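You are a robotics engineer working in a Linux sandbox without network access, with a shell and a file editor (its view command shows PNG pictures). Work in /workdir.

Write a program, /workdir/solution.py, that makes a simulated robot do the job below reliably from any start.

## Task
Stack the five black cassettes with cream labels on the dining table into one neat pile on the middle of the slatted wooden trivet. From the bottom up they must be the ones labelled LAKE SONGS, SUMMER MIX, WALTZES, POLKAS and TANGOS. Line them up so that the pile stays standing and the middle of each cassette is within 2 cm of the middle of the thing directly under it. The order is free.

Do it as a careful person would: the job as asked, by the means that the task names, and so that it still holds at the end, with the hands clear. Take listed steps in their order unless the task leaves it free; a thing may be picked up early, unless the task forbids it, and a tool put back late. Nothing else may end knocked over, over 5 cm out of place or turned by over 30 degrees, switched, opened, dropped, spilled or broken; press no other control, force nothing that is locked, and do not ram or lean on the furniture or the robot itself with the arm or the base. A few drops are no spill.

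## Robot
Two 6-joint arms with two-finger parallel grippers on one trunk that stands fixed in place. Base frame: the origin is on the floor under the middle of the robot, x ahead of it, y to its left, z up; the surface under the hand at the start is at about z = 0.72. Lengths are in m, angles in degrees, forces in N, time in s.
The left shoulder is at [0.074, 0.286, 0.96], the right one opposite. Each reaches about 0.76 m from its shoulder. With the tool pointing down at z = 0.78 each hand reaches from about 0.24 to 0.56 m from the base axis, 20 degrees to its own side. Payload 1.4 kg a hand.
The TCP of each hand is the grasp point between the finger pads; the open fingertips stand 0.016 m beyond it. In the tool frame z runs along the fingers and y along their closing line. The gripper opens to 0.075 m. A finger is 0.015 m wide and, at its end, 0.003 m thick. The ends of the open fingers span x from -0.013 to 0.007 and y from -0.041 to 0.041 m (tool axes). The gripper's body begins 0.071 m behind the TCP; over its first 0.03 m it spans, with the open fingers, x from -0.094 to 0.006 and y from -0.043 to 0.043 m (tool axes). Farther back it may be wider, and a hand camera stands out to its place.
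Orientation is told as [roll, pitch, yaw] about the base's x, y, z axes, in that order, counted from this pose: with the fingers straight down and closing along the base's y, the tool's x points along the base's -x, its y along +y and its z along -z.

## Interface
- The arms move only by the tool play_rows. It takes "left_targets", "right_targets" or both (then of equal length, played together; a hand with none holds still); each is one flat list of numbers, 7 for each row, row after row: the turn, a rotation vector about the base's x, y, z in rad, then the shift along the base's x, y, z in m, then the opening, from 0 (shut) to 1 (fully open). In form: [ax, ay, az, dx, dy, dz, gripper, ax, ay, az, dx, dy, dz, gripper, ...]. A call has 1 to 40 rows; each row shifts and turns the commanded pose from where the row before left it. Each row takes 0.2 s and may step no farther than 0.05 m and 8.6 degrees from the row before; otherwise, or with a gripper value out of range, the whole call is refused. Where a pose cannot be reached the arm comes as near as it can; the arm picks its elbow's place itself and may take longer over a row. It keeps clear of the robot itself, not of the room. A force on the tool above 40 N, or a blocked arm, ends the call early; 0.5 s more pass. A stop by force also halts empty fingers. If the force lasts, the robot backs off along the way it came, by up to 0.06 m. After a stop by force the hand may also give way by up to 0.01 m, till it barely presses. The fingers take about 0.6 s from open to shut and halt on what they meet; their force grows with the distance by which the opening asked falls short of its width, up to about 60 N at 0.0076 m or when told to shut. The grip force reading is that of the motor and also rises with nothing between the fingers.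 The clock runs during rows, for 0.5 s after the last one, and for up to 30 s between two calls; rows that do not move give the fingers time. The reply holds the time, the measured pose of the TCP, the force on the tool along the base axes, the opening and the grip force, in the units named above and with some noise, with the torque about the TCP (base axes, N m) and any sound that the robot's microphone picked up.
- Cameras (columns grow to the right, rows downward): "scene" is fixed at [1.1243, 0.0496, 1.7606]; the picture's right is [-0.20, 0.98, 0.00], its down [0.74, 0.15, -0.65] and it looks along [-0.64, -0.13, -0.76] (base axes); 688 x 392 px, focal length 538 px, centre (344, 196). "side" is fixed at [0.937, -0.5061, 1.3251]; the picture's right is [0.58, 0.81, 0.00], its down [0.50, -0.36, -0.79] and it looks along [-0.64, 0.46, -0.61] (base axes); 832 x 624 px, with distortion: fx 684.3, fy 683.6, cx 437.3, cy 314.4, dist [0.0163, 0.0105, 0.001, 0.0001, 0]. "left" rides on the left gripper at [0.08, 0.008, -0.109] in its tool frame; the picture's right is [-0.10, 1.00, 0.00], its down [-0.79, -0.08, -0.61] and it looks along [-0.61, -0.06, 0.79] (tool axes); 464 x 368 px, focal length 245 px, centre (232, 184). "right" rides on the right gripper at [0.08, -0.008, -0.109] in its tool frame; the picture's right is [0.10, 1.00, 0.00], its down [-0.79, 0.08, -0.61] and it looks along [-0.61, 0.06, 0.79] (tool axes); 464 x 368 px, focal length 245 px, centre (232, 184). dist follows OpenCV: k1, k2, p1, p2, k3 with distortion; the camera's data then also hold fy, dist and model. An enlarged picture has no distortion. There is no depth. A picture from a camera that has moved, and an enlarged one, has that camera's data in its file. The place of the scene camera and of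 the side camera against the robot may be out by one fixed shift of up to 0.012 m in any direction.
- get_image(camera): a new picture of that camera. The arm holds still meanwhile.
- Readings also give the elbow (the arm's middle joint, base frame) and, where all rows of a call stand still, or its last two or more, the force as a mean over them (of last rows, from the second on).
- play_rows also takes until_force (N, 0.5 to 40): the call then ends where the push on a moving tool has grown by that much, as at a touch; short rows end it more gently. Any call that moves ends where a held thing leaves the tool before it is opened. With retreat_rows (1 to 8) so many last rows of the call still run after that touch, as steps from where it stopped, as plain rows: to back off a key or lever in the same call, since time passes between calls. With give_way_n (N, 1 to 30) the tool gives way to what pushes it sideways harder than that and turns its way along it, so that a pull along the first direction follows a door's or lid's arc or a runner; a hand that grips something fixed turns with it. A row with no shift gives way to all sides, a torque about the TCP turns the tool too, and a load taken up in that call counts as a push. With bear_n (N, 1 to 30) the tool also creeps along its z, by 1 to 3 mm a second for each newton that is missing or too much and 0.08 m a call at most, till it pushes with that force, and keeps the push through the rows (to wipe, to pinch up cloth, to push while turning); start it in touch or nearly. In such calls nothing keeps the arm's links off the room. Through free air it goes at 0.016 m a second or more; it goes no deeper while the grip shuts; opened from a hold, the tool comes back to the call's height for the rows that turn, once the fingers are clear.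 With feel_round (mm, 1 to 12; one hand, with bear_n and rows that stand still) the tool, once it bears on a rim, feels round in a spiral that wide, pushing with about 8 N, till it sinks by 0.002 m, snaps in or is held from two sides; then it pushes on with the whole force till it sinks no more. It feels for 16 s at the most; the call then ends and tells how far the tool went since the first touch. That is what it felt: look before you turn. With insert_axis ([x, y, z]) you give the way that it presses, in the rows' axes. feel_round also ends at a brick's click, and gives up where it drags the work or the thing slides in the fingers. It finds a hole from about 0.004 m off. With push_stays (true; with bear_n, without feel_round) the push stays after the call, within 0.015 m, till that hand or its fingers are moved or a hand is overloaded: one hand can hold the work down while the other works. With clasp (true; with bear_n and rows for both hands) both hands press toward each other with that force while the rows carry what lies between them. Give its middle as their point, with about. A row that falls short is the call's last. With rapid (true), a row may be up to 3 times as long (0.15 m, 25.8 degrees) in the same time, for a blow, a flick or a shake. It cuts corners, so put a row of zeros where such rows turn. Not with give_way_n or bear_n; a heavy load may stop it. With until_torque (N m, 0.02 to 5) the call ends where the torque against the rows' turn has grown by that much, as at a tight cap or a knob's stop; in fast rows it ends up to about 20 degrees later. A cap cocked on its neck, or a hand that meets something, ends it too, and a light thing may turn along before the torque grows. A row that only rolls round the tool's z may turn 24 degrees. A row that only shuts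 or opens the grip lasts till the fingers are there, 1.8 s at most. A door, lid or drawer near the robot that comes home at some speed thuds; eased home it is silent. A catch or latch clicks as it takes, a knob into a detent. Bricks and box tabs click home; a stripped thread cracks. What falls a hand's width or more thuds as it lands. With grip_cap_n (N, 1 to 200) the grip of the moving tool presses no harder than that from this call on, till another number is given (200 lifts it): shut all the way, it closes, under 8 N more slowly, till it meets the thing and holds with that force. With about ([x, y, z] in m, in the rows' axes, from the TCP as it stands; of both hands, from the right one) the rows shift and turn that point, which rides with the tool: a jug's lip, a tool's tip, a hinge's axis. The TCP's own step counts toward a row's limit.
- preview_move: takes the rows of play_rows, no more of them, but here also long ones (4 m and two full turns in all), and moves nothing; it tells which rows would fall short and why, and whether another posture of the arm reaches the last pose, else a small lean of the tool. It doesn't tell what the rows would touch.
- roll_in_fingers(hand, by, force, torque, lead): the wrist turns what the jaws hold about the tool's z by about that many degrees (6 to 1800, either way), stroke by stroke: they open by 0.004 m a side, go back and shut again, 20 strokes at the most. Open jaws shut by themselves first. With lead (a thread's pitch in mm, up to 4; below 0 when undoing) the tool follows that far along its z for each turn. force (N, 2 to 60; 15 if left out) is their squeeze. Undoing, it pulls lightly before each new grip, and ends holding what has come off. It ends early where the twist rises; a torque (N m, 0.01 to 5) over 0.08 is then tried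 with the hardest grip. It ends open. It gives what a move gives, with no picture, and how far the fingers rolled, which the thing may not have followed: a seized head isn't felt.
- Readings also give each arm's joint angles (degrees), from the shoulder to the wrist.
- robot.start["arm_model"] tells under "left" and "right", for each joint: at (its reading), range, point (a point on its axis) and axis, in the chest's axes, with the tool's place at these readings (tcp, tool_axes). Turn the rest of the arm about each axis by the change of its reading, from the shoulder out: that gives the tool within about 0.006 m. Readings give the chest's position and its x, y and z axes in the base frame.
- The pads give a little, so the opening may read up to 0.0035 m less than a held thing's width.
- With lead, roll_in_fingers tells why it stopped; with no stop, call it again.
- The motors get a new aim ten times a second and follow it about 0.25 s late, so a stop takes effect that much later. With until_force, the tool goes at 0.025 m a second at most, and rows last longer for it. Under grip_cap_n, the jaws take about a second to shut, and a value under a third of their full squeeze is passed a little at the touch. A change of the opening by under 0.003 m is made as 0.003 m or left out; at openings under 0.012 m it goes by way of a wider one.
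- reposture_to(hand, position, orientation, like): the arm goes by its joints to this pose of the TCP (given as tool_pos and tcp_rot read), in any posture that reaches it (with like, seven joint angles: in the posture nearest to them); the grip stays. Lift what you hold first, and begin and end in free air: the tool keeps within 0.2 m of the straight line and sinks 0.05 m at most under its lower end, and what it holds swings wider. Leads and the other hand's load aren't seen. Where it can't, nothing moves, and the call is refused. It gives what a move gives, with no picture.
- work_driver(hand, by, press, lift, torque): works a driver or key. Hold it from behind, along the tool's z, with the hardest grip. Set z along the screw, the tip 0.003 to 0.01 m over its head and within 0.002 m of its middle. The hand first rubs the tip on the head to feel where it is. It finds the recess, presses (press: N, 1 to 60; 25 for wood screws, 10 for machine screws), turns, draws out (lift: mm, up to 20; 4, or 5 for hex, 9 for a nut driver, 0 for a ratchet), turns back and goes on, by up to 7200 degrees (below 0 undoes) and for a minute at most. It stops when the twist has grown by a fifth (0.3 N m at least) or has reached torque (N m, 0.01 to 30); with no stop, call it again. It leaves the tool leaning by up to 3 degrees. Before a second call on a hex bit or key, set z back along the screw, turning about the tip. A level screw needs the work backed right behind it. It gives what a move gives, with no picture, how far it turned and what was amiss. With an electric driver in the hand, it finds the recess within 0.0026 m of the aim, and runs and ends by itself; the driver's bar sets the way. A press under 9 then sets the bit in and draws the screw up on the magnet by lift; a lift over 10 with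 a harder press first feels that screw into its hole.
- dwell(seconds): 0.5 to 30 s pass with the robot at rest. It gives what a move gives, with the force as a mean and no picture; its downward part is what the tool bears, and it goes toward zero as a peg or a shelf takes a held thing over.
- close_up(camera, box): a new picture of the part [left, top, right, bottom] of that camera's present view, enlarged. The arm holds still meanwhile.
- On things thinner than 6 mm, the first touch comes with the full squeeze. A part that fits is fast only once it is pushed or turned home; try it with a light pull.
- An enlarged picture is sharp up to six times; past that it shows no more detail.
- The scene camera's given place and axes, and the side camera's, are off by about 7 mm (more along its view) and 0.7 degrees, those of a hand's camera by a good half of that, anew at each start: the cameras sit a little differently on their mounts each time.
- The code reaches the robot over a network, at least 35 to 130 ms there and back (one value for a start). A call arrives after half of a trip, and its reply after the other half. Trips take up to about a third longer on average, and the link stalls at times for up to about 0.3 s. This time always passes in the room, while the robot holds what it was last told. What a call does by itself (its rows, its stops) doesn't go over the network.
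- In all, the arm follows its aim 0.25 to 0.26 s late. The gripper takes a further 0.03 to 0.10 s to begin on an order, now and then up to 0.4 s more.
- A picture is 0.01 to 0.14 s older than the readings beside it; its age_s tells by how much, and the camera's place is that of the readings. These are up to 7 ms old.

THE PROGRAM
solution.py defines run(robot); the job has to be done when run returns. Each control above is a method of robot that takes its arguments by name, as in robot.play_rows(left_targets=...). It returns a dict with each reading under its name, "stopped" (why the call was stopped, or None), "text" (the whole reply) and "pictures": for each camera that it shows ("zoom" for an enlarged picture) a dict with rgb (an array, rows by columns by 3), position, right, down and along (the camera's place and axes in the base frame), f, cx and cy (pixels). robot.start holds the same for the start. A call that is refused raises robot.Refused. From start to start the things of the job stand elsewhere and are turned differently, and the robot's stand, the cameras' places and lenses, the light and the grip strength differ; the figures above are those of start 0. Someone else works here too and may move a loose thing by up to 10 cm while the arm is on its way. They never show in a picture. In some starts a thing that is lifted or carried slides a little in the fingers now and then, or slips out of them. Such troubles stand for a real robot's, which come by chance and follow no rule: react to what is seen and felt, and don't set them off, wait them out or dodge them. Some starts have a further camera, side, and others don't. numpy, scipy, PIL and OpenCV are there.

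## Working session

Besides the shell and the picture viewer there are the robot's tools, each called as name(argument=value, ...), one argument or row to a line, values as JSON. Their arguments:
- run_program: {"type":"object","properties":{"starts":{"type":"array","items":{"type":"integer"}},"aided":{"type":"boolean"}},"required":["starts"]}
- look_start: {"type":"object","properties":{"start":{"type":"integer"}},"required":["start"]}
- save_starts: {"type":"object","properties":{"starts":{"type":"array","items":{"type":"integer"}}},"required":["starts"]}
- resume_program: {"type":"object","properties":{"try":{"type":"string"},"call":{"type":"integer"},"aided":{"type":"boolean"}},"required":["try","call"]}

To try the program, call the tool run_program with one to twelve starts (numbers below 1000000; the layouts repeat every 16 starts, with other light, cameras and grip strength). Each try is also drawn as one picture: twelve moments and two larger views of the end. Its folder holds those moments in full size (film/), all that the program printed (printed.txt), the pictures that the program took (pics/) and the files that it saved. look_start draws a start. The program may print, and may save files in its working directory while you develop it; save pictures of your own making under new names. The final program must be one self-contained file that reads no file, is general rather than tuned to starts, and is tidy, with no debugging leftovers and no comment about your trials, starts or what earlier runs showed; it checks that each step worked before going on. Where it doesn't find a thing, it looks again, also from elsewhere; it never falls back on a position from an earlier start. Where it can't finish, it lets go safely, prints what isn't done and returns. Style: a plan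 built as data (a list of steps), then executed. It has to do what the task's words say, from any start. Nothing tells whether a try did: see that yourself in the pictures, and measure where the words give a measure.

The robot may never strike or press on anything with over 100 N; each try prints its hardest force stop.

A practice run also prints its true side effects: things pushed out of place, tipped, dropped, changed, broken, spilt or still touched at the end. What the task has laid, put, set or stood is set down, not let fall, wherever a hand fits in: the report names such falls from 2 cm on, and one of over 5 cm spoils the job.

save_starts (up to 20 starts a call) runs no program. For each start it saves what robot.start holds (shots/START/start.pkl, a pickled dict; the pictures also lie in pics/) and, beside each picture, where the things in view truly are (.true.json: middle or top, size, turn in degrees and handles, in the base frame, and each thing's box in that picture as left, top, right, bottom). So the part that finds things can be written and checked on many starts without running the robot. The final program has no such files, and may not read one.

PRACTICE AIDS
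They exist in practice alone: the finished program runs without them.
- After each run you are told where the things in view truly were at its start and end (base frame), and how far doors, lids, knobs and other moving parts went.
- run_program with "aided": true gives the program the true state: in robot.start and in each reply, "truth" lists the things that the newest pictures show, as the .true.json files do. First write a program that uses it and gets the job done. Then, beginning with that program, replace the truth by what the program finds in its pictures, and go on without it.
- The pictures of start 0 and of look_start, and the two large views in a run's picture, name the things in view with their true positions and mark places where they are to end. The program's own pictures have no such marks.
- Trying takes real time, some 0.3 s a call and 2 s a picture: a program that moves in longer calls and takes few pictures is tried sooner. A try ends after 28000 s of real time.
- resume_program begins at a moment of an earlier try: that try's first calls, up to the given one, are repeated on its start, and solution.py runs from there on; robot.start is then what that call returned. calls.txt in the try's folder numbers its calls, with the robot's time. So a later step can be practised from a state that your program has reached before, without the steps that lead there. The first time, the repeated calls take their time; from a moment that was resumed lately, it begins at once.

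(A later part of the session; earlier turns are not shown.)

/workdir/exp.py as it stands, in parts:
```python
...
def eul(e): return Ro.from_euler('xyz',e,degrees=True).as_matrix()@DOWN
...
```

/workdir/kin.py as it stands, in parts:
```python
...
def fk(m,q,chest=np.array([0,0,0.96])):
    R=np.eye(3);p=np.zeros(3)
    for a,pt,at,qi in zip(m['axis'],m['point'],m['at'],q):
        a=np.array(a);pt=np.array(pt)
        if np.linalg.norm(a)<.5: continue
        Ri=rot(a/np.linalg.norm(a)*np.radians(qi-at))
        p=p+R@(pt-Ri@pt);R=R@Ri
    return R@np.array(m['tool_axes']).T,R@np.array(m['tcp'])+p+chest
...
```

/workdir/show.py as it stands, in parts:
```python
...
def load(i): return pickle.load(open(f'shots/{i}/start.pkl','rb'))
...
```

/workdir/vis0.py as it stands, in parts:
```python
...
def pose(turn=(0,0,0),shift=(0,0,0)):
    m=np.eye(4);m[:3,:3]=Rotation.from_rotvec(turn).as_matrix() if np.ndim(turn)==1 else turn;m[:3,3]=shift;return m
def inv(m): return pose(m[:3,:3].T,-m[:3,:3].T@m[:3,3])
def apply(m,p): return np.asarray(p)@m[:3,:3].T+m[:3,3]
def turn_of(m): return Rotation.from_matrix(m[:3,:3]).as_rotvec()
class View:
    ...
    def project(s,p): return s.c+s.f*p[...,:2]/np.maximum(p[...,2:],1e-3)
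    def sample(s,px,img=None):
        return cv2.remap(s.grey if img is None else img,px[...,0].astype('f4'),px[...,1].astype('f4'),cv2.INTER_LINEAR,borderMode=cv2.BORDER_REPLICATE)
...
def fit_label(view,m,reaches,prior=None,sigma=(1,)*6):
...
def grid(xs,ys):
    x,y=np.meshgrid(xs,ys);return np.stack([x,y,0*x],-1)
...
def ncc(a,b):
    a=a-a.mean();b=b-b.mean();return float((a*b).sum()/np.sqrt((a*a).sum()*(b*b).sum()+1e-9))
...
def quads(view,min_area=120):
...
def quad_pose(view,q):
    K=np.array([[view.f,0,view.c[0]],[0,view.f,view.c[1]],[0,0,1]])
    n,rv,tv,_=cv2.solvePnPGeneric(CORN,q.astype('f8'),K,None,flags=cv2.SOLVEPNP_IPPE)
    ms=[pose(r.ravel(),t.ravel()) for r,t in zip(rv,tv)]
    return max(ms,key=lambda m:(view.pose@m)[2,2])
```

run_program(
  starts=[17,18,19,20,21,22,23,24],
  aided=true,
)

```text
start 17: the program ran to its end; ended at 34 s after 36 calls; force stops 0; side effects: none; picture: runs/004_start17/film.png
truly, at the start (base frame, m): cassette middle [0.468, 0.169, 0.725], turned -90.0 degrees; slatted trivet middle [0.535, 0.003, 0.724], turned -102.0 degrees; cassette middle [0.535, -0.197, 0.725], turned -90.0 degrees; cassette middle [0.386, 0.15, 0.725], turned -90.0 degrees; cassette middle [0.325, 0.028, 0.725], turned -90.0 degrees; cassette middle [0.349, -0.166, 0.725], turned -90.0 degrees
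truly, at the end (base frame, m): cassette middle [0.468, 0.169, 0.725], turned -90.0 degrees; slatted trivet middle [0.535, 0.003, 0.724], turned -102.0 degrees; cassette middle [0.535, -0.197, 0.725], turned -90.0 degrees; cassette middle [0.386, 0.15, 0.725], turned -90.0 degrees; cassette middle [0.325, 0.028, 0.725], turned -90.0 degrees; cassette middle [0.349, -0.166, 0.725], turned -90.0 degrees

start 18: the program ran to its end; ended at 35 s after 36 calls; force stops 0; side effects: none; picture: runs/004_start18/film.png
truly, at the start (base frame, m): cassette middle [0.48, 0.241, 0.725], turned -90.0 degrees; slatted trivet middle [0.525, 0.025, 0.724], turned 63.0 degrees; cassette middle [0.476, -0.301, 0.725], turned -90.0 degrees; cassette middle [0.277, 0.091, 0.725], turned -90.0 degrees; cassette middle [0.353, -0.042, 0.725], turned -90.0 degrees; cassette middle [0.387, -0.168, 0.725], turned -90.0 degrees
truly, at the end (base frame, m): cassette middle [0.48, 0.241, 0.725], turned -90.0 degrees; slatted trivet middle [0.525, 0.025, 0.724], turned 63.0 degrees; cassette middle [0.476, -0.301, 0.725], turned -90.0 degrees; cassette middle [0.277, 0.091, 0.725], turned -90.0 degrees; cassette middle [0.353, -0.042, 0.725], turned -90.0 degrees; cassette middle [0.387, -0.168, 0.725], turned -90.0 degrees

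start 19: the program ran to its end; ended at 36 s after 36 calls; force stops 0; side effects: none; picture: runs/004_start19/film.png
truly, at the start (base frame, m): cassette middle [0.43, 0.256, 0.725], turned -90.0 degrees; slatted trivet middle [0.555, -0.043, 0.724], turned 99.0 degrees; cassette middle [0.523, -0.389, 0.725], turned -90.0 degrees; cassette middle [0.311, 0.169, 0.725], turned -90.0 degrees; cassette middle [0.311, -0.024, 0.725], turned -90.0 degrees; cassette middle [0.331, -0.3, 0.725], turned -90.0 degrees; small dish middle [0.71, -0.422, 0.731], turned -90.0 degrees
truly, at the end (base frame, m): cassette middle [0.43, 0.256, 0.725], turned -90.0 degrees; slatted trivet middle [0.555, -0.043, 0.724], turned 99.0 degrees; cassette middle [0.523, -0.389, 0.725], turned -90.0 degrees; cassette middle [0.311, 0.169, 0.725], turned -90.0 degrees; cassette middle [0.311, -0.024, 0.725], turned -90.0 degrees; cassette middle [0.331, -0.3, 0.725], turned -90.0 degrees

start 20: the program ran to its end; ended at 32 s after 36 calls; force stops 0; side effects: none; picture: runs/004_start20/film.png
truly, at the start (base frame, m): cassette middle [0.546, 0.268, 0.725], turned -90.0 degrees; slatted trivet middle [0.67, -0.052, 0.724], turned -137.0 degrees; cassette middle [0.542, -0.27, 0.725], turned -90.0 degrees; cassette middle [0.378, 0.098, 0.725], turned -90.0 degrees; cassette middle [0.477, -0.023, 0.725], turned -90.0 degrees; cassette middle [0.402, -0.201, 0.725], turned -90.0 degrees
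truly, at the end (base frame, m): cassette middle [0.546, 0.268, 0.725], turned -90.0 degrees; slatted trivet middle [0.67, -0.052, 0.724], turned -137.0 degrees; cassette middle [0.542, -0.27, 0.725], turned -90.0 degrees; cassette middle [0.378, 0.098, 0.725], turned -90.0 degrees; cassette middle [0.477, -0.023, 0.725], turned -90.0 degrees; cassette middle [0.402, -0.201, 0.725], turned -90.0 degrees

start 21: the program ran to its end; ended at 36 s after 36 calls; force stops 0; side effects: none; picture: runs/004_start21/film.png
truly, at the start (base frame, m): cassette middle [0.561, 0.255, 0.725], turned -90.0 degrees; slatted trivet middle [0.556, 0.018, 0.724], turned 178.0 degrees; cassette middle [0.551, -0.26, 0.725], turned -90.0 degrees; cassette middle [0.31, 0.182, 0.725], turned -90.0 degrees; cassette middle [0.312, 0.018, 0.725], turned -90.0 degrees; cassette middle [0.418, -0.218, 0.725], turned -90.0 degrees; small dish middle [0.71, -0.322, 0.731], turned -90.0 degrees
truly, at the end (base frame, m): cassette middle [0.561, 0.255, 0.725], turned -90.0 degrees; slatted trivet middle [0.556, 0.018, 0.724], turned 178.0 degrees; cassette middle [0.551, -0.26, 0.725], turned -90.0 degrees; cassette middle [0.31, 0.182, 0.725], turned -90.0 degrees; cassette middle [0.312, 0.018, 0.725], turned -90.0 degrees; cassette middle [0.341, -0.156, 0.725], turned -90.0 degrees

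start 22: the program ran to its end; ended at 33 s after 36 calls; force stops 0; side effects: none; picture: runs/004_start22/film.png
truly, at the start (base frame, m): cassette middle [0.513, 0.223, 0.725], turned -90.0 degrees; slatted trivet middle [0.584, -0.04, 0.724], turned -171.0 degrees; cassette middle [0.491, -0.257, 0.725], turned -90.0 degrees; cassette middle [0.326, 0.143, 0.725], turned -90.0 degrees; cassette middle [0.431, 0.03, 0.725], turned -90.0 degrees; cassette middle [0.404, -0.199, 0.725], turned -90.0 degrees
truly, at the end (base frame, m): cassette middle [0.513, 0.223, 0.725], turned -90.0 degrees; slatted trivet middle [0.584, -0.04, 0.724], turned -171.0 degrees; cassette middle [0.491, -0.257, 0.725], turned -90.0 degrees; cassette middle [0.326, 0.143, 0.725], turned -90.0 degrees; cassette middle [0.431, 0.03, 0.725], turned -90.0 degrees; cassette middle [0.404, -0.199, 0.725], turned -90.0 degrees

start 23: the program ran to its end; ended at 32 s after 32 calls; force stops 0; side effects: none; picture: runs/004_start23/film.png
truly, at the start (base frame, m): cassette middle [0.583, 0.26, 0.725], turned -90.0 degrees; slatted trivet middle [0.682, 0.013, 0.724], turned 144.0 degrees; cassette middle [0.613, -0.299, 0.725], turned -90.0 degrees; cassette middle [0.482, 0.097, 0.725], turned -90.0 degrees; cassette middle [0.392, -0.065, 0.725], turned -90.0 degrees; cassette middle [0.421, -0.268, 0.725], turned -90.0 degrees
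truly, at the end (base frame, m): cassette middle [0.583, 0.26, 0.725], turned -90.0 degrees; slatted trivet middle [0.682, 0.013, 0.724], turned 144.0 degrees; cassette middle [0.613, -0.299, 0.725], turned -90.0 degrees; cassette middle [0.482, 0.097, 0.725], turned -90.0 degrees; cassette middle [0.392, -0.065, 0.725], turned -90.0 degrees; cassette middle [0.421, -0.268, 0.725], turned -90.0 degrees
399.00502257846364 is not a number from 0 to 392

start 24: the program ran to its end; ended at 33 s after 36 calls; force stops 0; side effects: none; picture: runs/004_start24/film.png
truly, at the start (base frame, m): cassette middle [0.563, 0.244, 0.725], turned -90.0 degrees; slatted trivet middle [0.561, -0.067, 0.724], turned -14.0 degrees; cassette middle [0.478, -0.334, 0.725], turned -90.0 degrees; cassette middle [0.265, 0.08, 0.725], turned -90.0 degrees; cassette middle [0.411, -0.09, 0.725], turned -90.0 degrees; cassette middle [0.278, -0.242, 0.725], turned -90.0 degrees
truly, at the end (base frame, m): cassette middle [0.563, 0.244, 0.725], turned -90.0 degrees; slatted trivet middle [0.561, -0.067, 0.724], turned -14.0 degrees; cassette middle [0.478, -0.334, 0.725], turned -90.0 degrees; cassette middle [0.265, 0.08, 0.725], turned -90.0 degrees; cassette middle [0.411, -0.09, 0.725], turned -90.0 degrees; cassette middle [0.278, -0.242, 0.725], turned -90.0 degrees
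```

run_program(
  starts=[16,25,26,27,28,29,30,31],
  aided=true,
)

```text
start 16: the program ran to its end; ended at 35 s after 36 calls; force stops 0; side effects: none; picture: runs/005_start16/film.png
truly, at the start (base frame, m): cassette middle [0.49, 0.176, 0.725], turned -90.0 degrees; slatted trivet middle [0.547, -0.118, 0.724], turned 171.0 degrees; cassette middle [0.496, -0.404, 0.725], turned -90.0 degrees; cassette middle [0.283, 0.102, 0.725], turned -90.0 degrees; cassette middle [0.367, -0.048, 0.725], turned -90.0 degrees; cassette middle [0.311, -0.216, 0.725], turned -90.0 degrees
truly, at the end (base frame, m): cassette middle [0.49, 0.176, 0.725], turned -90.0 degrees; slatted trivet middle [0.547, -0.118, 0.724], turned 171.0 degrees; cassette middle [0.496, -0.404, 0.725], turned -90.0 degrees; cassette middle [0.283, 0.102, 0.725], turned -90.0 degrees; cassette middle [0.367, -0.048, 0.725], turned -90.0 degrees; cassette middle [0.311, -0.216, 0.725], turned -90.0 degrees

start 25: the program ran to its end; ended at 34 s after 36 calls; force stops 0; side effects: none; picture: runs/005_start25/film.png
truly, at the start (base frame, m): cassette middle [0.565, 0.215, 0.725], turned -90.0 degrees; slatted trivet middle [0.573, -0.042, 0.724], turned 86.0 degrees; cassette middle [0.468, -0.323, 0.725], turned -90.0 degrees; cassette middle [0.322, 0.162, 0.725], turned -90.0 degrees; cassette middle [0.425, 0.045, 0.725], turned -90.0 degrees; cassette middle [0.343, -0.229, 0.725], turned -90.0 degrees
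truly, at the end (base frame, m): cassette middle [0.565, 0.215, 0.725], turned -90.0 degrees; slatted trivet middle [0.573, -0.042, 0.724], turned 86.0 degrees; cassette middle [0.468, -0.323, 0.725], turned -90.0 degrees; cassette middle [0.322, 0.162, 0.725], turned -90.0 degrees; cassette middle [0.425, 0.045, 0.725], turned -90.0 degrees; cassette middle [0.343, -0.229, 0.725], turned -90.0 degrees

start 26: the program ran to its end; ended at 31 s after 36 calls; force stops 0; side effects: none; picture: runs/005_start26/film.png
truly, at the start (base frame, m): cassette middle [0.531, 0.243, 0.725], turned -90.0 degrees; slatted trivet middle [0.59, -0.068, 0.724], turned -159.0 degrees; cassette middle [0.447, -0.328, 0.725], turned -90.0 degrees; cassette middle [0.404, 0.224, 0.725], turned -90.0 degrees; cassette middle [0.297, -0.087, 0.725], turned -90.0 degrees; cassette middle [0.303, -0.252, 0.725], turned -90.0 degrees
truly, at the end (base frame, m): cassette middle [0.531, 0.243, 0.725], turned -90.0 degrees; slatted trivet middle [0.59, -0.068, 0.724], turned -159.0 degrees; cassette middle [0.447, -0.328, 0.725], turned -90.0 degrees; cassette middle [0.404, 0.224, 0.725], turned -90.0 degrees; cassette middle [0.297, -0.087, 0.725], turned -90.0 degrees; cassette middle [0.303, -0.252, 0.725], turned -90.0 degrees

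start 27: the program ran to its end; ended at 33 s after 36 calls; force stops 0; side effects: none; picture: runs/005_start27/film.png
truly, at the start (base frame, m): cassette middle [0.49, 0.254, 0.725], turned -90.0 degrees; slatted trivet middle [0.595, -0.01, 0.724], turned -157.0 degrees; cassette middle [0.554, -0.275, 0.725], turned -90.0 degrees; cassette middle [0.356, 0.143, 0.725], turned -90.0 degrees; cassette middle [0.42, -0.113, 0.725], turned -90.0 degrees; cassette middle [0.466, -0.253, 0.725], turned -90.0 degrees
truly, at the end (base frame, m): cassette middle [0.49, 0.254, 0.725], turned -90.0 degrees; slatted trivet middle [0.595, -0.01, 0.724], turned -157.0 degrees; cassette middle [0.554, -0.275, 0.725], turned -90.0 degrees; cassette middle [0.356, 0.143, 0.725], turned -90.0 degrees; cassette middle [0.42, -0.113, 0.725], turned -90.0 degrees; cassette middle [0.466, -0.253, 0.725], turned -90.0 degrees

start 28: the program ran to its end; ended at 29 s after 32 calls; force stops 0; side effects: none; picture: runs/005_start28/film.png
truly, at the start (base frame, m): cassette middle [0.605, 0.268, 0.725], turned -90.0 degrees; slatted trivet middle [0.66, 0.016, 0.724], turned 32.0 degrees; cassette middle [0.544, -0.21, 0.725], turned -90.0 degrees; cassette middle [0.399, 0.235, 0.725], turned -90.0 degrees; cassette middle [0.37, 0.054, 0.725], turned -90.0 degrees; cassette middle [0.39, -0.084, 0.725], turned -90.0 degrees
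truly, at the end (base frame, m): cassette middle [0.605, 0.268, 0.725], turned -90.0 degrees; slatted trivet middle [0.66, 0.016, 0.724], turned 32.0 degrees; cassette middle [0.544, -0.21, 0.725], turned -90.0 degrees; cassette middle [0.399, 0.235, 0.725], turned -90.0 degrees; cassette middle [0.37, 0.054, 0.725], turned -90.0 degrees; cassette middle [0.39, -0.084, 0.725], turned -90.0 degrees

start 29: the program ran to its end; ended at 37 s after 36 calls; force stops 0; side effects: none; picture: runs/005_start29/film.png
truly, at the start (base frame, m): cassette middle [0.55, 0.324, 0.725], turned -90.0 degrees; slatted trivet middle [0.593, -0.013, 0.724], turned -163.0 degrees; cassette middle [0.615, -0.34, 0.725], turned -90.0 degrees; cassette middle [0.423, 0.146, 0.725], turned -90.0 degrees; cassette middle [0.393, -0.017, 0.725], turned -90.0 degrees; cassette middle [0.403, -0.139, 0.725], turned -90.0 degrees
truly, at the end (base frame, m): cassette middle [0.55, 0.324, 0.725], turned -90.0 degrees; slatted trivet middle [0.593, -0.013, 0.724], turned -163.0 degrees; cassette middle [0.615, -0.34, 0.725], turned -90.0 degrees; cassette middle [0.504, 0.096, 0.725], turned -91.0 degrees; cassette middle [0.393, -0.017, 0.725], turned -90.0 degrees; cassette middle [0.403, -0.139, 0.725], turned -90.0 degrees

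start 30: the program ran to its end; ended at 32 s after 36 calls; force stops 0; side effects: none; picture: runs/005_start30/film.png
truly, at the start (base frame, m): cassette middle [0.446, 0.194, 0.725], turned -90.0 degrees; slatted trivet middle [0.557, -0.05, 0.724], turned -131.0 degrees; cassette middle [0.531, -0.322, 0.725], turned -90.0 degrees; cassette middle [0.359, 0.148, 0.725], turned -90.0 degrees; cassette middle [0.327, -0.032, 0.725], turned -90.0 degrees; cassette middle [0.414, -0.184, 0.725], turned -90.0 degrees
truly, at the end (base frame, m): cassette middle [0.446, 0.194, 0.725], turned -90.0 degrees; slatted trivet middle [0.557, -0.05, 0.724], turned -131.0 degrees; cassette middle [0.531, -0.322, 0.725], turned -90.0 degrees; cassette middle [0.359, 0.148, 0.725], turned -90.0 degrees; cassette middle [0.327, -0.032, 0.725], turned -90.0 degrees; cassette middle [0.414, -0.184, 0.725], turned -90.0 degrees

start 31: the program ran to its end; ended at 34 s after 36 calls; force stops 0; side effects: none; picture: runs/005_start31/film.png
truly, at the start (base frame, m): cassette middle [0.544, 0.32, 0.725], turned -90.0 degrees; slatted trivet middle [0.593, -0.115, 0.724], turned -26.0 degrees; cassette middle [0.511, -0.294, 0.725], turned -90.0 degrees; cassette middle [0.409, 0.136, 0.725], turned -90.0 degrees; cassette middle [0.328, -0.012, 0.725], turned -90.0 degrees; cassette middle [0.399, -0.137, 0.725], turned -90.0 degrees
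truly, at the end (base frame, m): cassette middle [0.544, 0.32, 0.725], turned -90.0 degrees; slatted trivet middle [0.593, -0.115, 0.724], turned -26.0 degrees; cassette middle [0.511, -0.294, 0.725], turned -90.0 degrees; cassette middle [0.409, 0.136, 0.725], turned -90.0 degrees; cassette middle [0.328, -0.012, 0.725], turned -90.0 degrees; cassette middle [0.399, -0.137, 0.725], turned -90.0 degrees
```

```bash
cd /workdir; cat > t2.py <<'E'
from vis0 import *;import pickle,glob
from exp import eul
np.set_printoptions(suppress=True,linewidth=200)
for f in sorted(glob.glob('runs/00[45]_*/log.pkl')):
  D=pickle.load(open(f,'rb'));print(f)
  for l in D['log']:
    if l['kind']!='pic' or not isinstance(l['tag'],tuple) or l['tag'][0]=='zoom':continue
    v=View(l['pic']);W=pose([0,0,-np.pi/2],[*D['truth'][l['tag'][0]]['centre'][:2],.731])
    ms=[fit_label(v,quad_pose(v,q),(3,2,1.5)) for s,q in quads(v)]
    ms=[m for m in ms if np.linalg.norm((v.pose@m[0])[:3,3]-W[:3,3])<.06 and m[1]>.8]
    if not ms or l['tag'][1]!=20: continue
    m,inl,rms,bl,sd=ms[0];h=l['h']
    T=pose(eul(l['r'][h+'_tcp_rot']),l['r'][h+'_tool_pos'])
    Tt=W@inv(m)@inv(v.pose)@T
    print('  ',h[0],l['tag'],'dp',np.round((Tt-T)[:3,3]*1e3,1),'dR',np.round(np.degrees(turn_of(Tt@inv(T))),1))
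E
python3 t2.py
```

```text
runs/004_start17/log.pkl
   l (2, 20, 0.07) dp [-2.6 12.3 -1.6] dR [ 1.8  3.  -0.4]
   l (0, 20, 0.07) dp [-3.2  9.6 -1.2] dR [ 1.3  3.1 -0.4]
   r (4, 20, 0.07) dp [ 2.9 -7.5 -1.2] dR [ 0.4  1.4 -1.3]
   r (3, 20, 0.07) dp [  4.3 -10.5  -3.4] dR [-0.5  1.5 -1.1]
runs/004_start18/log.pkl
   l (2, 20, 0.07) dp [-4.5 -5.7  4.8] dR [-0.6 -2.1  1.6]
   l (0, 20, 0.07) dp [-4.1 -2.9  4.4] dR [ 0.6 -1.9  1.2]
   r (4, 20, 0.07) dp [0.5 0.2 1.7] dR [ 0.8 -0.6  0.5]
   r (3, 20, 0.07) dp [0.4 0.5 1.7] dR [ 0.7 -0.4  0.6]
runs/004_start19/log.pkl
   l (2, 20, 0.07) dp [ 0.9  4.1 -5.9] dR [ 1.3  3.5 -0.9]
   l (0, 20, 0.07) dp [ 0.2 -4.3 -4.2] dR [-0.2  3.4 -1.1]
   r (4, 20, 0.07) dp [-2.6 -3.3  0.8] dR [-2.1 -1.1  2.2]
   r (3, 20, 0.07) dp [-0.6 -0.7 -1.2] dR [-1.4 -2.7  1.7]
runs/004_start20/log.pkl
   l (2, 20, 0.07) dp [-3.7 -7.1  4.8] dR [-2.2 -4.9  1.9]
   l (0, 20, 0.07) dp [-4.   2.4  3.2] dR [ 0.4 -5.5  1.3]
   r (4, 20, 0.07) dp [-4.  -5.5 -2.2] dR [ 0.6  5.  -2.6]
   r (3, 20, 0.07) dp [ -2.2 -13.2  -5.5] dR [-1.2  5.1 -2.3]
runs/004_start21/log.pkl
   l (2, 20, 0.07) dp [-2.6 10.5  5.8] dR [ 1.1 -0.9  1.8]
   l (0, 20, 0.07) dp [-3.   7.5  5. ] dR [ 0.9 -0.4  1.4]
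   r (4, 20, 0.07) dp [ 1.1 -1.6  2.3] dR [-0.4 -3.4  0.7]
   r (3, 20, 0.07) dp [-0.5  4.7  0.9] dR [ 1.  -3.3  0.6]
runs/004_start22/log.pkl
   l (2, 20, 0.07) dp [-5.6 -2.6  7.4] dR [-0.9 -2.9  1.6]
   l (0, 20, 0.07) dp [-6.1 -2.4  7.4] dR [-0.3 -2.8  1.2]
   r (4, 20, 0.07) dp [-4.4  2.6 -5.4] dR [-2.  -1.8  1.8]
   r (3, 20, 0.07) dp [-3.5  4.3 -8.3] dR [-1.7 -2.5  1.6]
runs/004_start23/log.pkl
   l (2, 20, 0.07) dp [-0.9  2.1 -3.8] dR [-2.4  2.5 -0.4]
   r (4, 20, 0.07) dp [ 0.1 -3.   2.3] dR [0.3 0.4 2.2]
   r (3, 20, 0.07) dp [ 2.2 -8.5  0.3] dR [-0.9  0.2  2.3]
runs/004_start24/log.pkl
   l (2, 20, 0.07) dp [ 6.2 21.4 -1.6] dR [2.8 3.3 2.6]
   l (0, 20, 0.07) dp [-1.2  6.6  0.1] dR [0.2 4.7 2.1]
   r (4, 20, 0.07) dp [-2.6 -8.2  0.7] dR [-2.5  0.7 -1.6]
   r (3, 20, 0.07) dp [-1.9 -6.4  1.1] dR [-2.3 -0.1 -1.8]
runs/005_start16/log.pkl
   l (2, 20, 0.07) dp [-3.9 -1.2  1.2] dR [-0.8 -0.2 -0.2]
   l (0, 20, 0.07) dp [-3.6 -2.6  2.1] dR [-1.1 -0.6 -0.3]
   r (4, 20, 0.07) dp [3.9 0.4 1.6] dR [-0.  -0.8 -0.4]
   r (3, 20, 0.07) dp [3.9 0.1 0.7] dR [-0.2 -0.7 -0.4]
runs/005_start25/log.pkl
   l (2, 20, 0.07) dp [-5.5  6.5 -2.3] dR [0.8 3.4 1.7]
   l (0, 20, 0.07) dp [-7.1  1.2 -2.1] dR [-0.1  3.5  1.5]
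   r (4, 20, 0.07) dp [-2.6  5.8 -1. ] dR [-0.1 -3.  -1.3]
   r (3, 20, 0.07) dp [-6.  12.3 -1.8] dR [ 1.2 -2.4 -1.3]
runs/005_start26/log.pkl
   l (2, 20, 0.07) dp [-3.3  2.  -3. ] dR [ 0.4  3.1 -0.5]
   l (0, 20, 0.07) dp [-3.4  0.8 -4.1] dR [ 0.1  3.4 -0.6]
   r (4, 20, 0.07) dp [-2.3 -8.6 -8.1] dR [-0.4  0.7 -0.9]
   r (3, 20, 0.07) dp [ -1.2 -12.   -9.7] dR [-1.4  0.8 -0.8]
runs/005_start27/log.pkl
   l (2, 20, 0.07) dp [6.7 5.3 2.2] dR [ 1.7 -0.2 -1.5]
   l (0, 20, 0.07) dp [5.4 0.4 2.6] dR [ 1.1  0.3 -1.9]
   r (4, 20, 0.07) dp [-3.  -8.7  3.9] dR [ 1.7  2.  -3.5]
   r (3, 20, 0.07) dp [ -3.4 -12.4   1.7] dR [ 0.6  2.8 -3.1]
runs/005_start28/log.pkl
   l (2, 20, 0.07) dp [-0.2  9.   5.7] dR [-3.1  4.9  3.7]
   r (4, 20, 0.07) dp [-3.2 -5.6 -2.5] dR [-1.   1.3 -1.7]
   r (3, 20, 0.07) dp [-1.6 -6.4 -4.2] dR [-1.3  1.3 -1.5]
runs/005_start29/log.pkl
   l (0, 20, 0.07) dp [-2.8  4.8  7.7] dR [-0.2 -1.2 -2. ]
   r (4, 20, 0.07) dp [-2.7 -9.   0.1] dR [-2.3  0.5  0.8]
   r (3, 20, 0.07) dp [-2.  -9.5 -2.2] dR [-2.4 -0.1  0.9]
runs/005_start30/log.pkl
   l (2, 20, 0.07) dp [-2.4  0.5 -1.4] dR [-1.3 -0.   2.8]
   l (0, 20, 0.07) dp [-1.7  1.8 -1.3] dR [-1.3 -0.2  2.8]
   r (4, 20, 0.07) dp [-4.3 -2.7  2.1] dR [-0.6 -2.1 -2.6]
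   r (3, 20, 0.07) dp [-6.5  3.2  2.4] dR [ 0.8 -2.  -2.7]
runs/005_start31/log.pkl
   l (2, 20, 0.07) dp [-0.1 -1.6  8.7] dR [-1.8 -3.  -0. ]
   l (0, 20, 0.07) dp [0.4 1.3 8. ] dR [-0.7 -3.6 -0.1]
   r (4, 20, 0.07) dp [-3.6 -6.2 -0.4] dR [-1.4 -0.5 -0.7]
   r (3, 20, 0.07) dp [-2.6 -5.8 -1.2] dR [-1.1 -1.  -0.7]
```

```bash
cd /workdir; cat > vis1.py <<'E'
from vis0 import *
def highpass(img,s): return img-cv2.GaussianBlur(img,(0,0),s)
def template(fn,half,step,blur):
    n=np.round(np.array(half)/step).astype(int)
    fine=grid(*[(np.arange(-3*k-1,3*k+2))*step/3 for k in n])
    return cv2.GaussianBlur(cv2.resize(fn(fine),tuple(2*n+1),interpolation=cv2.INTER_AREA),(0,0),blur/step)
def search(view,frames,span,tmpl,step,hp,img=None,count=1,apart=.04):
    """frames: camera<-plane poses"""
    half=np.array(tmpl.shape[::-1])//2;n=half+int(span/step)
    pts=grid(*[np.arange(-k,k+1)*step for k in n]).astype('f4');t=highpass(tmpl,hp/step);hits=[]
    src=view.grey if img is None else img
    for m in frames:
        Hm=np.array([[view.f,0,view.c[0]],[0,view.f,view.c[1]],[0,0,1]])@m[:3,[0,1,3]]@np.array([[step,0,-n[0]*step],[0,step,-n[1]*step],[0,0,1]])
        flat=cv2.warpPerspective(src,Hm,tuple(2*n+1),flags=cv2.INTER_LINEAR|cv2.WARP_INVERSE_MAP,borderValue=float(src.mean()))
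        sc=cv2.matchTemplate(highpass(flat,hp/step),t,cv2.TM_CCOEFF_NORMED)
        for _ in range(count):
            _,s,_,at=cv2.minMaxLoc(sc)
            hits.append((s,m@pose(shift=np.r_[(np.array(at)+half-n)*step,0])))
            cv2.circle(sc,at,int(apart/step),-1,-1)
    return sorted(hits,key=lambda h:-h[0])
CT=template(pattern,(.049,.030),.001,.001)
def likeness(view,m):
    g=grid(np.arange(-49,50)*.001,np.arange(-30,31)*.001)
    return ncc(highpass(view.sample(view.project(apply(m,g))),5),highpass(CT,5))
def track(view,guess,span=.04,sigma=(.03,.03,.02,.1,.1,.15)):
    m0=inv(view.pose)@guess
    frames=[m0@pose([0,0,np.radians(a)],[0,0,dz]) for a in(-6,0,6) for dz in(-.012,0,.012)]
    best=None
    for s,m in search(view,frames,span,CT,.001,.005)[:4]:
        k=view.f/m[2,3]*.001
        r=fit_label(view,m,[max(1.5,x*k) for x in(3,2,1.2)]+[1.5],sigma=sigma)
        q=likeness(view,r[0])
        if best is None or q>best[0]: best=(q,s)+r
        if q>.7 and r[1]>.85:break
    return best
E
cat > t3.py <<'E'
from vis1 import *;import pickle,glob,time
from exp import eul
np.set_printoptions(suppress=True,linewidth=200)
out={};t0=time.time();n=0;Q=[]
for f in sorted(glob.glob('runs/00[45]_*/log.pkl')):
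  D=pickle.load(open(f,'rb'))
  for l in D['log']:
    if l['kind']!='pic' or not isinstance(l['tag'],tuple) or l['tag'][0]=='zoom':continue
    v=View(l['pic']);W=pose([0,0,-np.pi/2],[*D['truth'][l['tag'][0]]['centre'][:2],.731])
    q,s,m,inl,rms,bl,sd=track(v,W);h=l['h'];n+=1
    T=pose(eul(l['r'][h+'_tcp_rot']),l['r'][h+'_tool_pos'])
    Tt=W@inv(m)@inv(v.pose)@T;Q.append((q,s,inl))
    if q<.7 or inl<.85: print(f,h[0],l['tag'],'dp',np.round((Tt-T)[:3,3]*1e3,1),'dR',np.round(np.degrees(turn_of(Tt@inv(T))),1),'%.2f %.2f inl %.2f'%(q,s,inl))
    else: out.setdefault((f,h),[]).append(dict(T=T,cam=inv(T)@v.pose,m=m,W=W,q=l['r'][h+'_joint angles'],model=D['start']['arm_model'][h],tag=l['tag']))
print(n,(time.time()-t0)/n,np.percentile(Q,[0,5,25,50],axis=0))
pickle.dump(out,open('meas.pkl','wb'))
E
python3 t3.py
cat > t4.py <<'E'
from vis1 import *;from kin import fk;import pickle
from scipy.optimize import least_squares
np.set_printoptions(suppress=True,linewidth=200)
M=pickle.load(open('meas.pkl','rb'));X=[]
for (f,h),L in M.items():
    def res(x,pr=True):
        r=[];dq=np.insert(x[:6],2,0)
        for l in L:
            E=pose(*fk(l['model'],l['q']+dq))@inv(pose(*fk(l['model'],l['q'])))
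            e=inv(l['W'])@E@l['T']@l['cam']@pose(np.radians(x[9:12]),x[6:9]/1e3)@l['m']
            r+=[*e[:3,3]*1e3/.6,*np.degrees(turn_of(e))/.2]
        return np.r_[r,x[:6]/3,x[6:9]/2.5,x[9:]/.3] if pr else np.reshape(r,(-1,6))*[.6,.6,.6,.2,.2,.2]
    x=least_squares(res,np.zeros(12),diff_step=None,x_scale=1).x;X.append(x)
    print(f[9:16],h[0],len(L),'dq',np.round(x[:6],1),'cam',np.round(x[6:9],1),np.round(x[9:],2),'rms',np.round(np.sqrt((res(x,False)**2).mean(0)),2))
print(np.round(np.mean(X,0),2),np.round(np.std(X,0),2))
E
python3 t4.py
```

```text
runs/004_start17/log.pkl l (2, 40, 0.04) dp [-3.5  6.8 -3.4] dR [ 1.1  2.9 -0.6] 0.75 0.43 inl 0.78
runs/004_start17/log.pkl l (0, 40, 0.04) dp [-3.5  4.6 -2.9] dR [ 0.7  3.1 -0.6] 0.80 0.54 inl 0.79
runs/004_start18/log.pkl l (2, 40, 0.04) dp [-5.1 -4.3  6.2] dR [-0.1 -1.8  1.3] 0.79 0.55 inl 0.85
runs/004_start19/log.pkl l (2, 40, 0.04) dp [ 0.8 -2.8 -4. ] dR [ 0.3  3.  -0.9] 0.67 0.42 inl 0.79
runs/004_start19/log.pkl l (0, 40, 0.04) dp [ 2.5 -7.4 -0.8] dR [-0.8  2.6 -0.8] 0.80 0.69 inl 0.81
runs/004_start21/log.pkl r (4, 40, 0.04) dp [ 14.  -10.4   9.1] dR [-0.1 -3.4 -2.4] 0.30 0.25 inl 0.13
runs/004_start23/log.pkl l (2, 40, 0.04) dp [-1.3 -1.4  0.9] dR [-2.8  1.7 -0.8] 0.70 0.33 inl 0.78
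runs/004_start24/log.pkl l (2, 40, 0.04) dp [ 3.8 17.  -6.7] dR [2.2 4.3 2. ] 0.71 0.47 inl 0.78
runs/005_start16/log.pkl l (2, 40, 0.04) dp [-4.9 -2.3  3.9] dR [-0.9 -0.9 -0.6] 0.67 0.48 inl 0.80
runs/005_start25/log.pkl l (2, 40, 0.04) dp [-5.6  1.8 -1.7] dR [0.1 3.7 1.1] 0.70 0.40 inl 0.79
runs/005_start26/log.pkl l (2, 40, 0.04) dp [-2.8 -4.2 -2.7] dR [-0.3  3.  -0.8] 0.77 0.41 inl 0.85
runs/005_start27/log.pkl l (2, 40, 0.04) dp [5.7 2.9 0.2] dR [ 1.5 -0.8 -1.4] 0.68 0.38 inl 0.79
runs/005_start27/log.pkl l (0, 40, 0.04) dp [ 6.1 -0.   1. ] dR [ 1.1 -0.4 -1.8] 0.80 0.53 inl 0.83
runs/005_start28/log.pkl l (2, 40, 0.04) dp [3.9 0.9 8.9] dR [-2.5  4.5  3.4] 0.55 0.34 inl 0.60
runs/005_start29/log.pkl l (2, 20, 0.07) dp [ 2.3 10.  11.5] dR [ 0.  -1.1 -2. ] 0.22 0.27 inl 0.24
runs/005_start29/log.pkl l (2, 40, 0.04) dp [ 38.1 -19.9   0.9] dR [ 1.  -1.6 -1.9] 0.26 0.29 inl 0.21
runs/005_start30/log.pkl l (2, 40, 0.04) dp [-2.4 -1.1  0.4] dR [-1.2  0.4  2. ] 0.75 0.55 inl 0.82
124 0.016622916344673402 [[0.21865283 0.24798702 0.13392857]
 [0.68645507 0.39900924 0.78191964]
 [0.85996102 0.64602031 1.        ]
 [0.89505905 0.73172462 1.        ]]
start17 l 2 dq [-0.4  0.5 -0.8  3.9  0.7 -1.1] cam [ 6.3 -2.6 -2.5] [ 0.01  0.12 -0.15] rms [1.15 0.31 0.43 0.07 0.1  0.02]
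start17 r 4 dq [-0.5  0.5 -0.3  1.3 -1.1  0.4] cam [-5.8 -3.1 -5.4] [ 0.31 -0.43 -0.09] rms [0.6  0.81 0.67 0.05 0.07 0.22]
start18 l 3 dq [ 0.5 -0.7  0.9 -2.4  1.2  1.9] cam [-8.1  4.5  0.6] [-0.25  0.05  0.34] rms [0.12 0.45 0.5  0.16 0.12 0.1 ]
start18 r 4 dq [-0.1 -0.6  0.6 -0.6 -0.5 -0.7] cam [-0.1 -0.1 -0.3] [-0.03  0.01  0.  ] rms [0.11 0.27 0.3  0.06 0.12 0.11]
start19 l 2 dq [ 0.8  0.6 -0.9  4.2 -0.1 -0.7] cam [12.3 -5.7 -0.6] [ 0.07  0.5  -0.1 ] rms [1.25 0.43 0.91 0.16 0.12 0.13]
start19 r 4 dq [ 0.8 -0.2  0.2 -0.4  1.9 -1.8] cam [4.6 0.2 0.2] [ 0.34 -0.28 -0.43] rms [0.22 0.58 0.97 0.22 0.14 0.3 ]
start20 l 4 dq [-0.5 -0.9  0.9 -5.4  0.8  1.5] cam [-21.6   4.3   3.9] [-0.36 -0.28  0.63] rms [0.83 0.93 1.02 0.28 0.13 0.25]
start20 r 4 dq [-1.3  1.5 -2.3  5.5 -1.5  0.9] cam [-6.8 -1.3  1.1] [ 0.34 -0.25  0.09] rms [0.8  0.76 0.44 0.11 0.2  0.22]
start21 l 4 dq [ 0.3 -0.2  0.4 -0.5  1.5  1.5] cam [-3.4  1.4 -7.8] [-0.32  0.56  0.53] rms [1.05 0.29 0.69 0.19 0.13 0.18]
start21 r 3 dq [ 0.4 -0.5  0.6 -2.4  1.  -0.7] cam [ 7.1  0.2 -0.5] [-0.01 -0.4  -0.6 ] rms [0.41 0.24 1.2  0.18 0.24 0.18]
start22 l 4 dq [ 0.2 -1.   1.3 -2.8  1.   1.5] cam [-10.7   6.1   0. ] [-0.81  0.32  0.66] rms [0.86 0.93 0.95 0.16 0.13 0.2 ]
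start22 r 4 dq [ 0.8  0.   1.  -1.1  1.8 -1.7] cam [3.7 1.6 5.1] [ 0.43 -0.63 -0.66] rms [0.81 0.21 1.25 0.22 0.14 0.23]
start23 l 1 dq [-1.3  1.4 -1.4  1.9 -3.3 -1.4] cam [ 0.9  0.1 -0.3] [-0.03 -0.04 -0.05] rms [0.01 0.05 0.01 0.04 0.01 0.02]
start23 r 4 dq [-0.1 -0.7  0.6  1.9 -0.2 -3.1] cam [-6.2 -2.6 -3.1] [ 0.23 -0.48 -0.16] rms [0.36 0.53 0.7  0.11 0.14 0.22]
start24 l 3 dq [ 0.1 -0.1  0.2  4.4  0.9  1.7] cam [17.7 -4.5 -5.5] [-0.62  0.77 -0.14] rms [0.99 0.77 0.18 0.16 0.18 0.17]
start24 r 4 dq [ 0.9 -0.3  0.1  0.4  2.3  2.2] cam [-0.3 -1.8 -3.9] [ 0.28 -0.08 -0.02] rms [0.32 0.63 0.31 0.12 0.09 0.22]
start16 l 3 dq [-0.1 -0.8  1.2 -0.8 -0.7 -0.4] cam [-1.3  1.9  1. ] [-0.2   0.15  0.18] rms [0.19 0.43 0.22 0.13 0.12 0.14]
start16 r 4 dq [ 0.1 -0.2  0.1 -0.1  0.  -0. ] cam [-2.7  0.9 -0.1] [ 0.25 -0.55 -0.31] rms [0.56 0.52 0.6  0.11 0.13 0.21]
start25 l 3 dq [ 0.1  0.  -0.3  3.3 -0.2  1.5] cam [ 6.5 -3.7 -1. ] [-0.09  0.28 -0.06] rms [0.74 0.34 0.52 0.09 0.09 0.13]
start25 r 4 dq [ 0.7 -0.3  1.  -3.3  0.3  1.6] cam [9.2 3.5 3.2] [ 0.33 -0.54 -0.76] rms [0.93 0.17 1.03 0.25 0.14 0.26]
start26 l 3 dq [ 0.5  0.4 -1.2  3.9 -0.1 -0.4] cam [ 6.6 -6.7 -0.3] [ 0.08  0.07 -0.21] rms [1.05 0.38 0.37 0.14 0.07 0.11]
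start26 r 4 dq [-0.2  0.   0.4  0.8 -0.5  0.1] cam [-2.3 -8.6 -3.3] [ 1.04 -0.45 -0.23] rms [0.49 0.81 0.5  0.17 0.12 0.25]
start27 l 2 dq [ 0.8 -0.2 -0.4  1.7  1.5 -1.5] cam [ 7.7 -2.1 -3. ] [-0.14  0.51  0.11] rms [1.11 0.34 0.05 0.01 0.16 0.15]
start27 r 4 dq [-0.9 -1.4  1.6  1.2 -2.1  2.1] cam [-9.1 -3.2 -7.3] [ 0.51 -0.26  0.19] rms [0.29 0.9  0.65 0.14 0.18 0.21]
start28 l 1 dq [-3.   2.5 -4.6  6.4 -3.2  0.7] cam [ 1.6  0.6 -1.1] [-0.08 -0.06 -0.12] rms [0.04 0.1  0.06 0.09 0.03 0.03]
start28 r 4 dq [0.  0.1 0.3 1.  0.2 1.3] cam [-2.4 -1.1 -0.7] [ 0.24 -0.17 -0.02] rms [0.54 0.55 0.68 0.09 0.09 0.18]
start29 l 2 dq [-0.2 -1.   1.3 -1.  -0.1 -2.1] cam [-4.1  1.9 -5.5] [-0.14 -0.18  0.05] rms [0.58 0.14 0.97 0.14 0.1  0.02]
start29 r 4 dq [ 0.6  0.3 -0.3  1.8  1.8 -0.8] cam [-1.  -2.1 -4.6] [ 0.19 -0.28 -0.18] rms [0.51 0.45 0.96 0.08 0.14 0.13]
start30 l 3 dq [-0.4 -1.1  1.5 -1.7 -0.8  2.5] cam [-0.2 -2.5  0.9] [-0.13  0.02 -0.01] rms [0.62 0.29 0.26 0.04 0.09 0.13]
start30 r 4 dq [ 0.4 -1.5  1.2 -2.9  1.2  3.2] cam [10.1 -1.8 -0.4] [ 0.23  0.32 -0.1 ] rms [0.71 0.37 0.21 0.12 0.18 0.08]
start31 l 4 dq [-0.5 -1.   1.3 -3.2 -0.7 -0.6] cam [-8.1  5.8 -1.2] [-0.25  0.09  0.4 ] rms [0.87 0.45 1.14 0.19 0.09 0.18]
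start31 r 4 dq [ 0.5 -0.8  0.9 -0.3  1.7  0.9] cam [ 1.5 -3.1 -1.2] [ 0.03 -0.04 -0.07] rms [0.35 0.38 0.43 0.07 0.1  0.12]
[-0.04 -0.17  0.17  0.47  0.15  0.27  0.05 -0.74 -1.36  0.05 -0.05 -0.04] [0.79 0.84 1.25 2.77 1.37 1.52 7.68 3.4  2.96 0.34 0.35 0.32]
```

```bash
cd /workdir; sed -i 's/if q<.7 or inl<.85/if q<.5 or inl<.55/' t3.py; python3 t3.py >/dev/null; cat > t4.py <<'E'
from vis1 import *;from kin import fk;import pickle
from scipy.optimize import least_squares
np.set_printoptions(suppress=True,linewidth=200)
M=pickle.load(open('meas.pkl','rb'));X=[]
for (f,h),L in M.items():
    def res(x,pr=True):
        r=[];dq=np.insert(x[:6],2,0)
        for l in L:
            E=pose(shift=x[12:15]/1e3)@pose(*fk(l['model'],l['q']+dq))@inv(pose(*fk(l['model'],l['q'])))
            e=inv(l['W'])@E@l['T']@l['cam']@pose(np.radians(x[9:12]),x[6:9]/1e3)@l['m']
            r+=[*e[:3,3]*1e3/.6,*np.degrees(turn_of(e))/.2]
        return np.r_[r,x[:6]/3,x[6:9]/2.5,x[9:12]/.3,x[12:]/20] if pr else np.reshape(r,(-1,6))*[.6,.6,.6,.2,.2,.2]
    x=least_squares(res,np.zeros(15),diff_step=None,x_scale=1).x;X.append(x)
    m=L[0]['model'];q0=np.array(m['at']);e0=(fk(m,q0+np.insert(x[:6],2,0))[1]-fk(m,q0)[1])*1e3+x[12:]
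    print(f[14:16],h[0],len(L),'dq',np.round(x[:6],1),'cam',np.round(x[6:9],1),'base',np.round(x[12:]),'e0',np.round(e0),'rms',np.round(np.sqrt((res(x,False)**2).mean(0)),1))
print(np.round(np.mean(X,0),2),np.round(np.std(X,0),2))
E
python3 t4.py
```

```text
17 l 4 dq [ 0.3 -0.7  1.4  2.8  0.7 -0.4] cam [-0.2 -5.1 -0.5] base [15.  2.  4.] e0 [-1. 10.  4.] rms [0.4 0.4 0.2 0.1 0.1 0.1]
17 r 4 dq [-0.2  1.   0.1  0.4 -0.9  0.9] cam [ 0.2 -4.6 -2.7] base [ 8. -3.  6.] e0 [ 6. -1.  2.] rms [0.3 0.4 0.7 0.1 0.1 0.2]
18 l 4 dq [-0.1 -0.5  1.2 -2.9  1.   1.1] cam [-0.1  1.2 -0.6] base [-9. -6.  4.] e0 [-5. -0.  1.] rms [0.4 0.2 0.1 0.1 0.1 0.1]
18 r 4 dq [-0.1 -0.2  0.6 -0.9 -0.5 -0.8] cam [ 0.2 -0.8 -0.8] base [-0.  1.  3.] e0 [1. 2. 1.] rms [0.1 0.2 0.3 0.1 0.1 0.1]
19 l 4 dq [-0.6 -1.1  2.4  2.9 -0.4 -1.9] cam [0.5 0.4 0.1] base [24. -6. -2.] e0 [ 7. 10. -2.] rms [0.5 0.3 0.1 0.1 0.1 0.1]
19 r 4 dq [ 0.6  0.5  0.2 -1.1  1.8 -2.1] cam [ 0.9 -1.9 -2. ] base [-5.  3.  4.] e0 [-2. -0.  0.] rms [0.2 0.6 0.7 0.2 0.1 0.3]
20 l 4 dq [-0.6 -0.1  0.6 -5.8  0.6  0.6] cam [-0.3 -0.9  1.3] base [-25.  -4.   5.] e0 [-9. 11.  1.] rms [0.8 0.6 0.2 0.2 0.2 0.3]
20 r 4 dq [-0.8  1.3 -0.7  3.9 -1.6  1.6] cam [-0.1 -2.9  0.5] base [12. -1.  6.] e0 [ 0. -4.  7.] rms [0.4 0.3 0.3 0.1 0.2 0.2]
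21 l 4 dq [ 0.6  0.1  0.  -1.   1.3  1.9] cam [-0.1 -2.5 -3.7] base [-6.  5.  6.] e0 [-2.  6.  5.] rms [0.8 0.3 0.5 0.2 0.2 0.1]
21 r 3 dq [ 0.  -0.1  0.4 -2.5  0.7 -1.2] cam [ 0.2 -0.  -2.8] base [-10.   2.  -0.] e0 [-1.  2. -2.] rms [0.1 0.3 1.1 0.1 0.2 0.2]
22 l 4 dq [ 0.6 -0.2  0.2 -2.9  0.8  1.7] cam [ 0.1 -0.1  2.1] base [-16.   4.   7.] e0 [-6.  8.  6.] rms [0.7 0.8 0.3 0.1 0.2 0.2]
22 r 4 dq [ 0.4  1.2  1.  -2.4  1.5 -2.1] cam [ 0.3 -3.4  3.1] base [-7.  5. 11.] e0 [-1.  4. -0.] rms [0.5 0.4 0.5 0.1 0.1 0.2]
23 l 2 dq [-1.  -1.6  3.2  0.2 -3.4 -1.2] cam [ 0.4 -2.4  2.9] base [13. -0.  1.] e0 [-2.  4.  1.] rms [0.5 0.  0.3 0.1 0.  0.2]
23 r 4 dq [-0.1 -0.8  1.2  1.3 -0.2 -2.8] cam [ 0.7 -2.3 -3.3] base [9. 1. 1.] e0 [-1. -4.  3.] rms [0.1 0.4 0.7 0.1 0.2 0.2]
24 l 4 dq [ 0.3 -0.   0.3  4.2  1.   2.3] cam [ 0.4 -2.8 -3.2] base [19.  3. -0.] e0 [ 2. -5.  3.] rms [0.6 0.7 0.4 0.2 0.1 0.2]
24 r 4 dq [ 1.  -0.2  0.4 -0.   2.3  2.3] cam [ 0.1 -2.5 -3.6] base [ 1. -0.  2.] e0 [-0.  0.  2.] rms [0.3 0.6 0.4 0.1 0.1 0.2]
16 l 4 dq [-0.6 -0.8  1.7 -1.2 -0.7 -1. ] cam [0.3 0.5 1.3] base [-1. -3.  3.] e0 [-5. -3. -1.] rms [0.4 0.4 0.1 0.1 0.1 0.2]
16 r 4 dq [ 0.1  0.3  0.8 -1.4 -0.1  0.2] cam [ 0.2 -1.7 -0.7] base [4. 2. 7.] e0 [5. 3. 2.] rms [0.3 0.3 0.2 0.1 0.2 0.2]
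25 l 4 dq [ 0.3  0.2 -0.4  3.2 -0.3  1.9] cam [ 0.3 -2.1  2.4] base [6. 5. 1.] e0 [-2. -4.  4.] rms [0.6 0.3 0.1 0.2 0.1 0.1]
25 r 4 dq [ 0.2  0.5  0.6 -3.8  0.   1. ] cam [ 0.2 -1.7  4.3] base [-14.   2.   8.] e0 [-1. 10.  1.] rms [0.4 0.3 0.3 0.1 0.2 0.3]
26 l 4 dq [ 0.2  0.4  0.   2.9  0.  -0.5] cam [-0.3 -7.2  2.1] base [10. -1.  7.] e0 [ 0. -7.  7.] rms [0.6 0.3 0.1 0.1 0.1 0.2]
26 r 4 dq [ 0.  -0.5  0.4  1.3 -0.4  0.5] cam [ 0.5 -7.2 -1.5] base [ 4. -3. -3.] e0 [-3. -3. -1.] rms [0.5 0.7 0.7 0.2 0.1 0.2]
27 l 4 dq [-0.1 -0.9  1.9  0.2  1.4 -2.2] cam [ 0.2  0.  -3.1] base [14. -6.  3.] e0 [ 4. -5. -0.] rms [0.6 0.5 0.3 0.1 0.1 0.2]
27 r 4 dq [-0.1 -2.   1.5  1.7 -1.9  3.2] cam [-0.4 -1.6 -2.6] base [11. -9. -5.] e0 [-4. -6.  1.] rms [0.2 0.4 0.6 0.1 0.2 0.1]
28 l 2 dq [-2.3 -1.9  2.1  3.7 -2.7  1.4] cam [-0.1 -5.8 -1.9] base [26. -4.  5.] e0 [  4. -19.   7.] rms [0.8 0.3 0.6 0.1 0.7 0.1]
28 r 4 dq [ 0.1  0.9  0.6 -0.1  0.2  1.5] cam [ 0.1 -3.7 -0.6] base [3. 0. 8.] e0 [2. 1. 2.] rms [0.4 0.1 0.4 0.1 0.1 0.2]
29 l 2 dq [-0.2 -0.3  0.1 -0.5 -0.2 -2.3] cam [-0.5  1.2 -5.7] base [-6. -1.  0.] e0 [-4.  1.  2.] rms [0.6 0.4 0.8 0.1 0.1 0. ]
29 r 4 dq [ 0.7  1.1 -0.2  1.   1.8 -0.7] cam [ 0.5 -3.4 -3.9] base [ 1. -1.  6.] e0 [-2. -4.  2.] rms [0.5 0.2 0.9 0.1 0.1 0.1]
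30 l 4 dq [-0.8 -0.8  1.8 -2.1 -0.9  2.1] cam [-0.2 -3.8  1.4] base [-0. -2.  4.] e0 [-0. -3. -1.] rms [0.4 0.2 0.1 0.1 0.1 0.2]
30 r 4 dq [ 0.3 -0.4  0.4 -2.8  1.1  2.7] cam [ 0.3 -2.8  0.4] base [-14.  -1.   3.] e0 [-4.  4.  2.] rms [0.3 0.3 0.3 0.1 0.1 0.1]
31 l 4 dq [-0.8 -0.4  1.8 -4.1 -0.7 -1.2] cam [-0.1  1.4 -2. ] base [-9. -4.  9.] e0 [ 1. -6.  2.] rms [0.8 0.3 0.3 0.1 0.1 0.2]
31 r 4 dq [ 0.5 -0.7  0.8 -0.3  1.7  0.8] cam [ 0.3 -3.2 -1.2] base [-2. -0.  0.] e0 [-3. -2.  0.] rms [0.3 0.4 0.4 0.1 0.1 0.1]
[-0.07 -0.21  0.83 -0.19  0.1   0.22  0.14 -2.24 -0.76  0.1  -0.08 -0.06  1.76 -0.65  3.62] [ 0.63  0.83  0.87  2.49  1.29  1.67  0.3   2.2   2.39  0.33  0.27  0.21 11.68  3.59  3.57]
```

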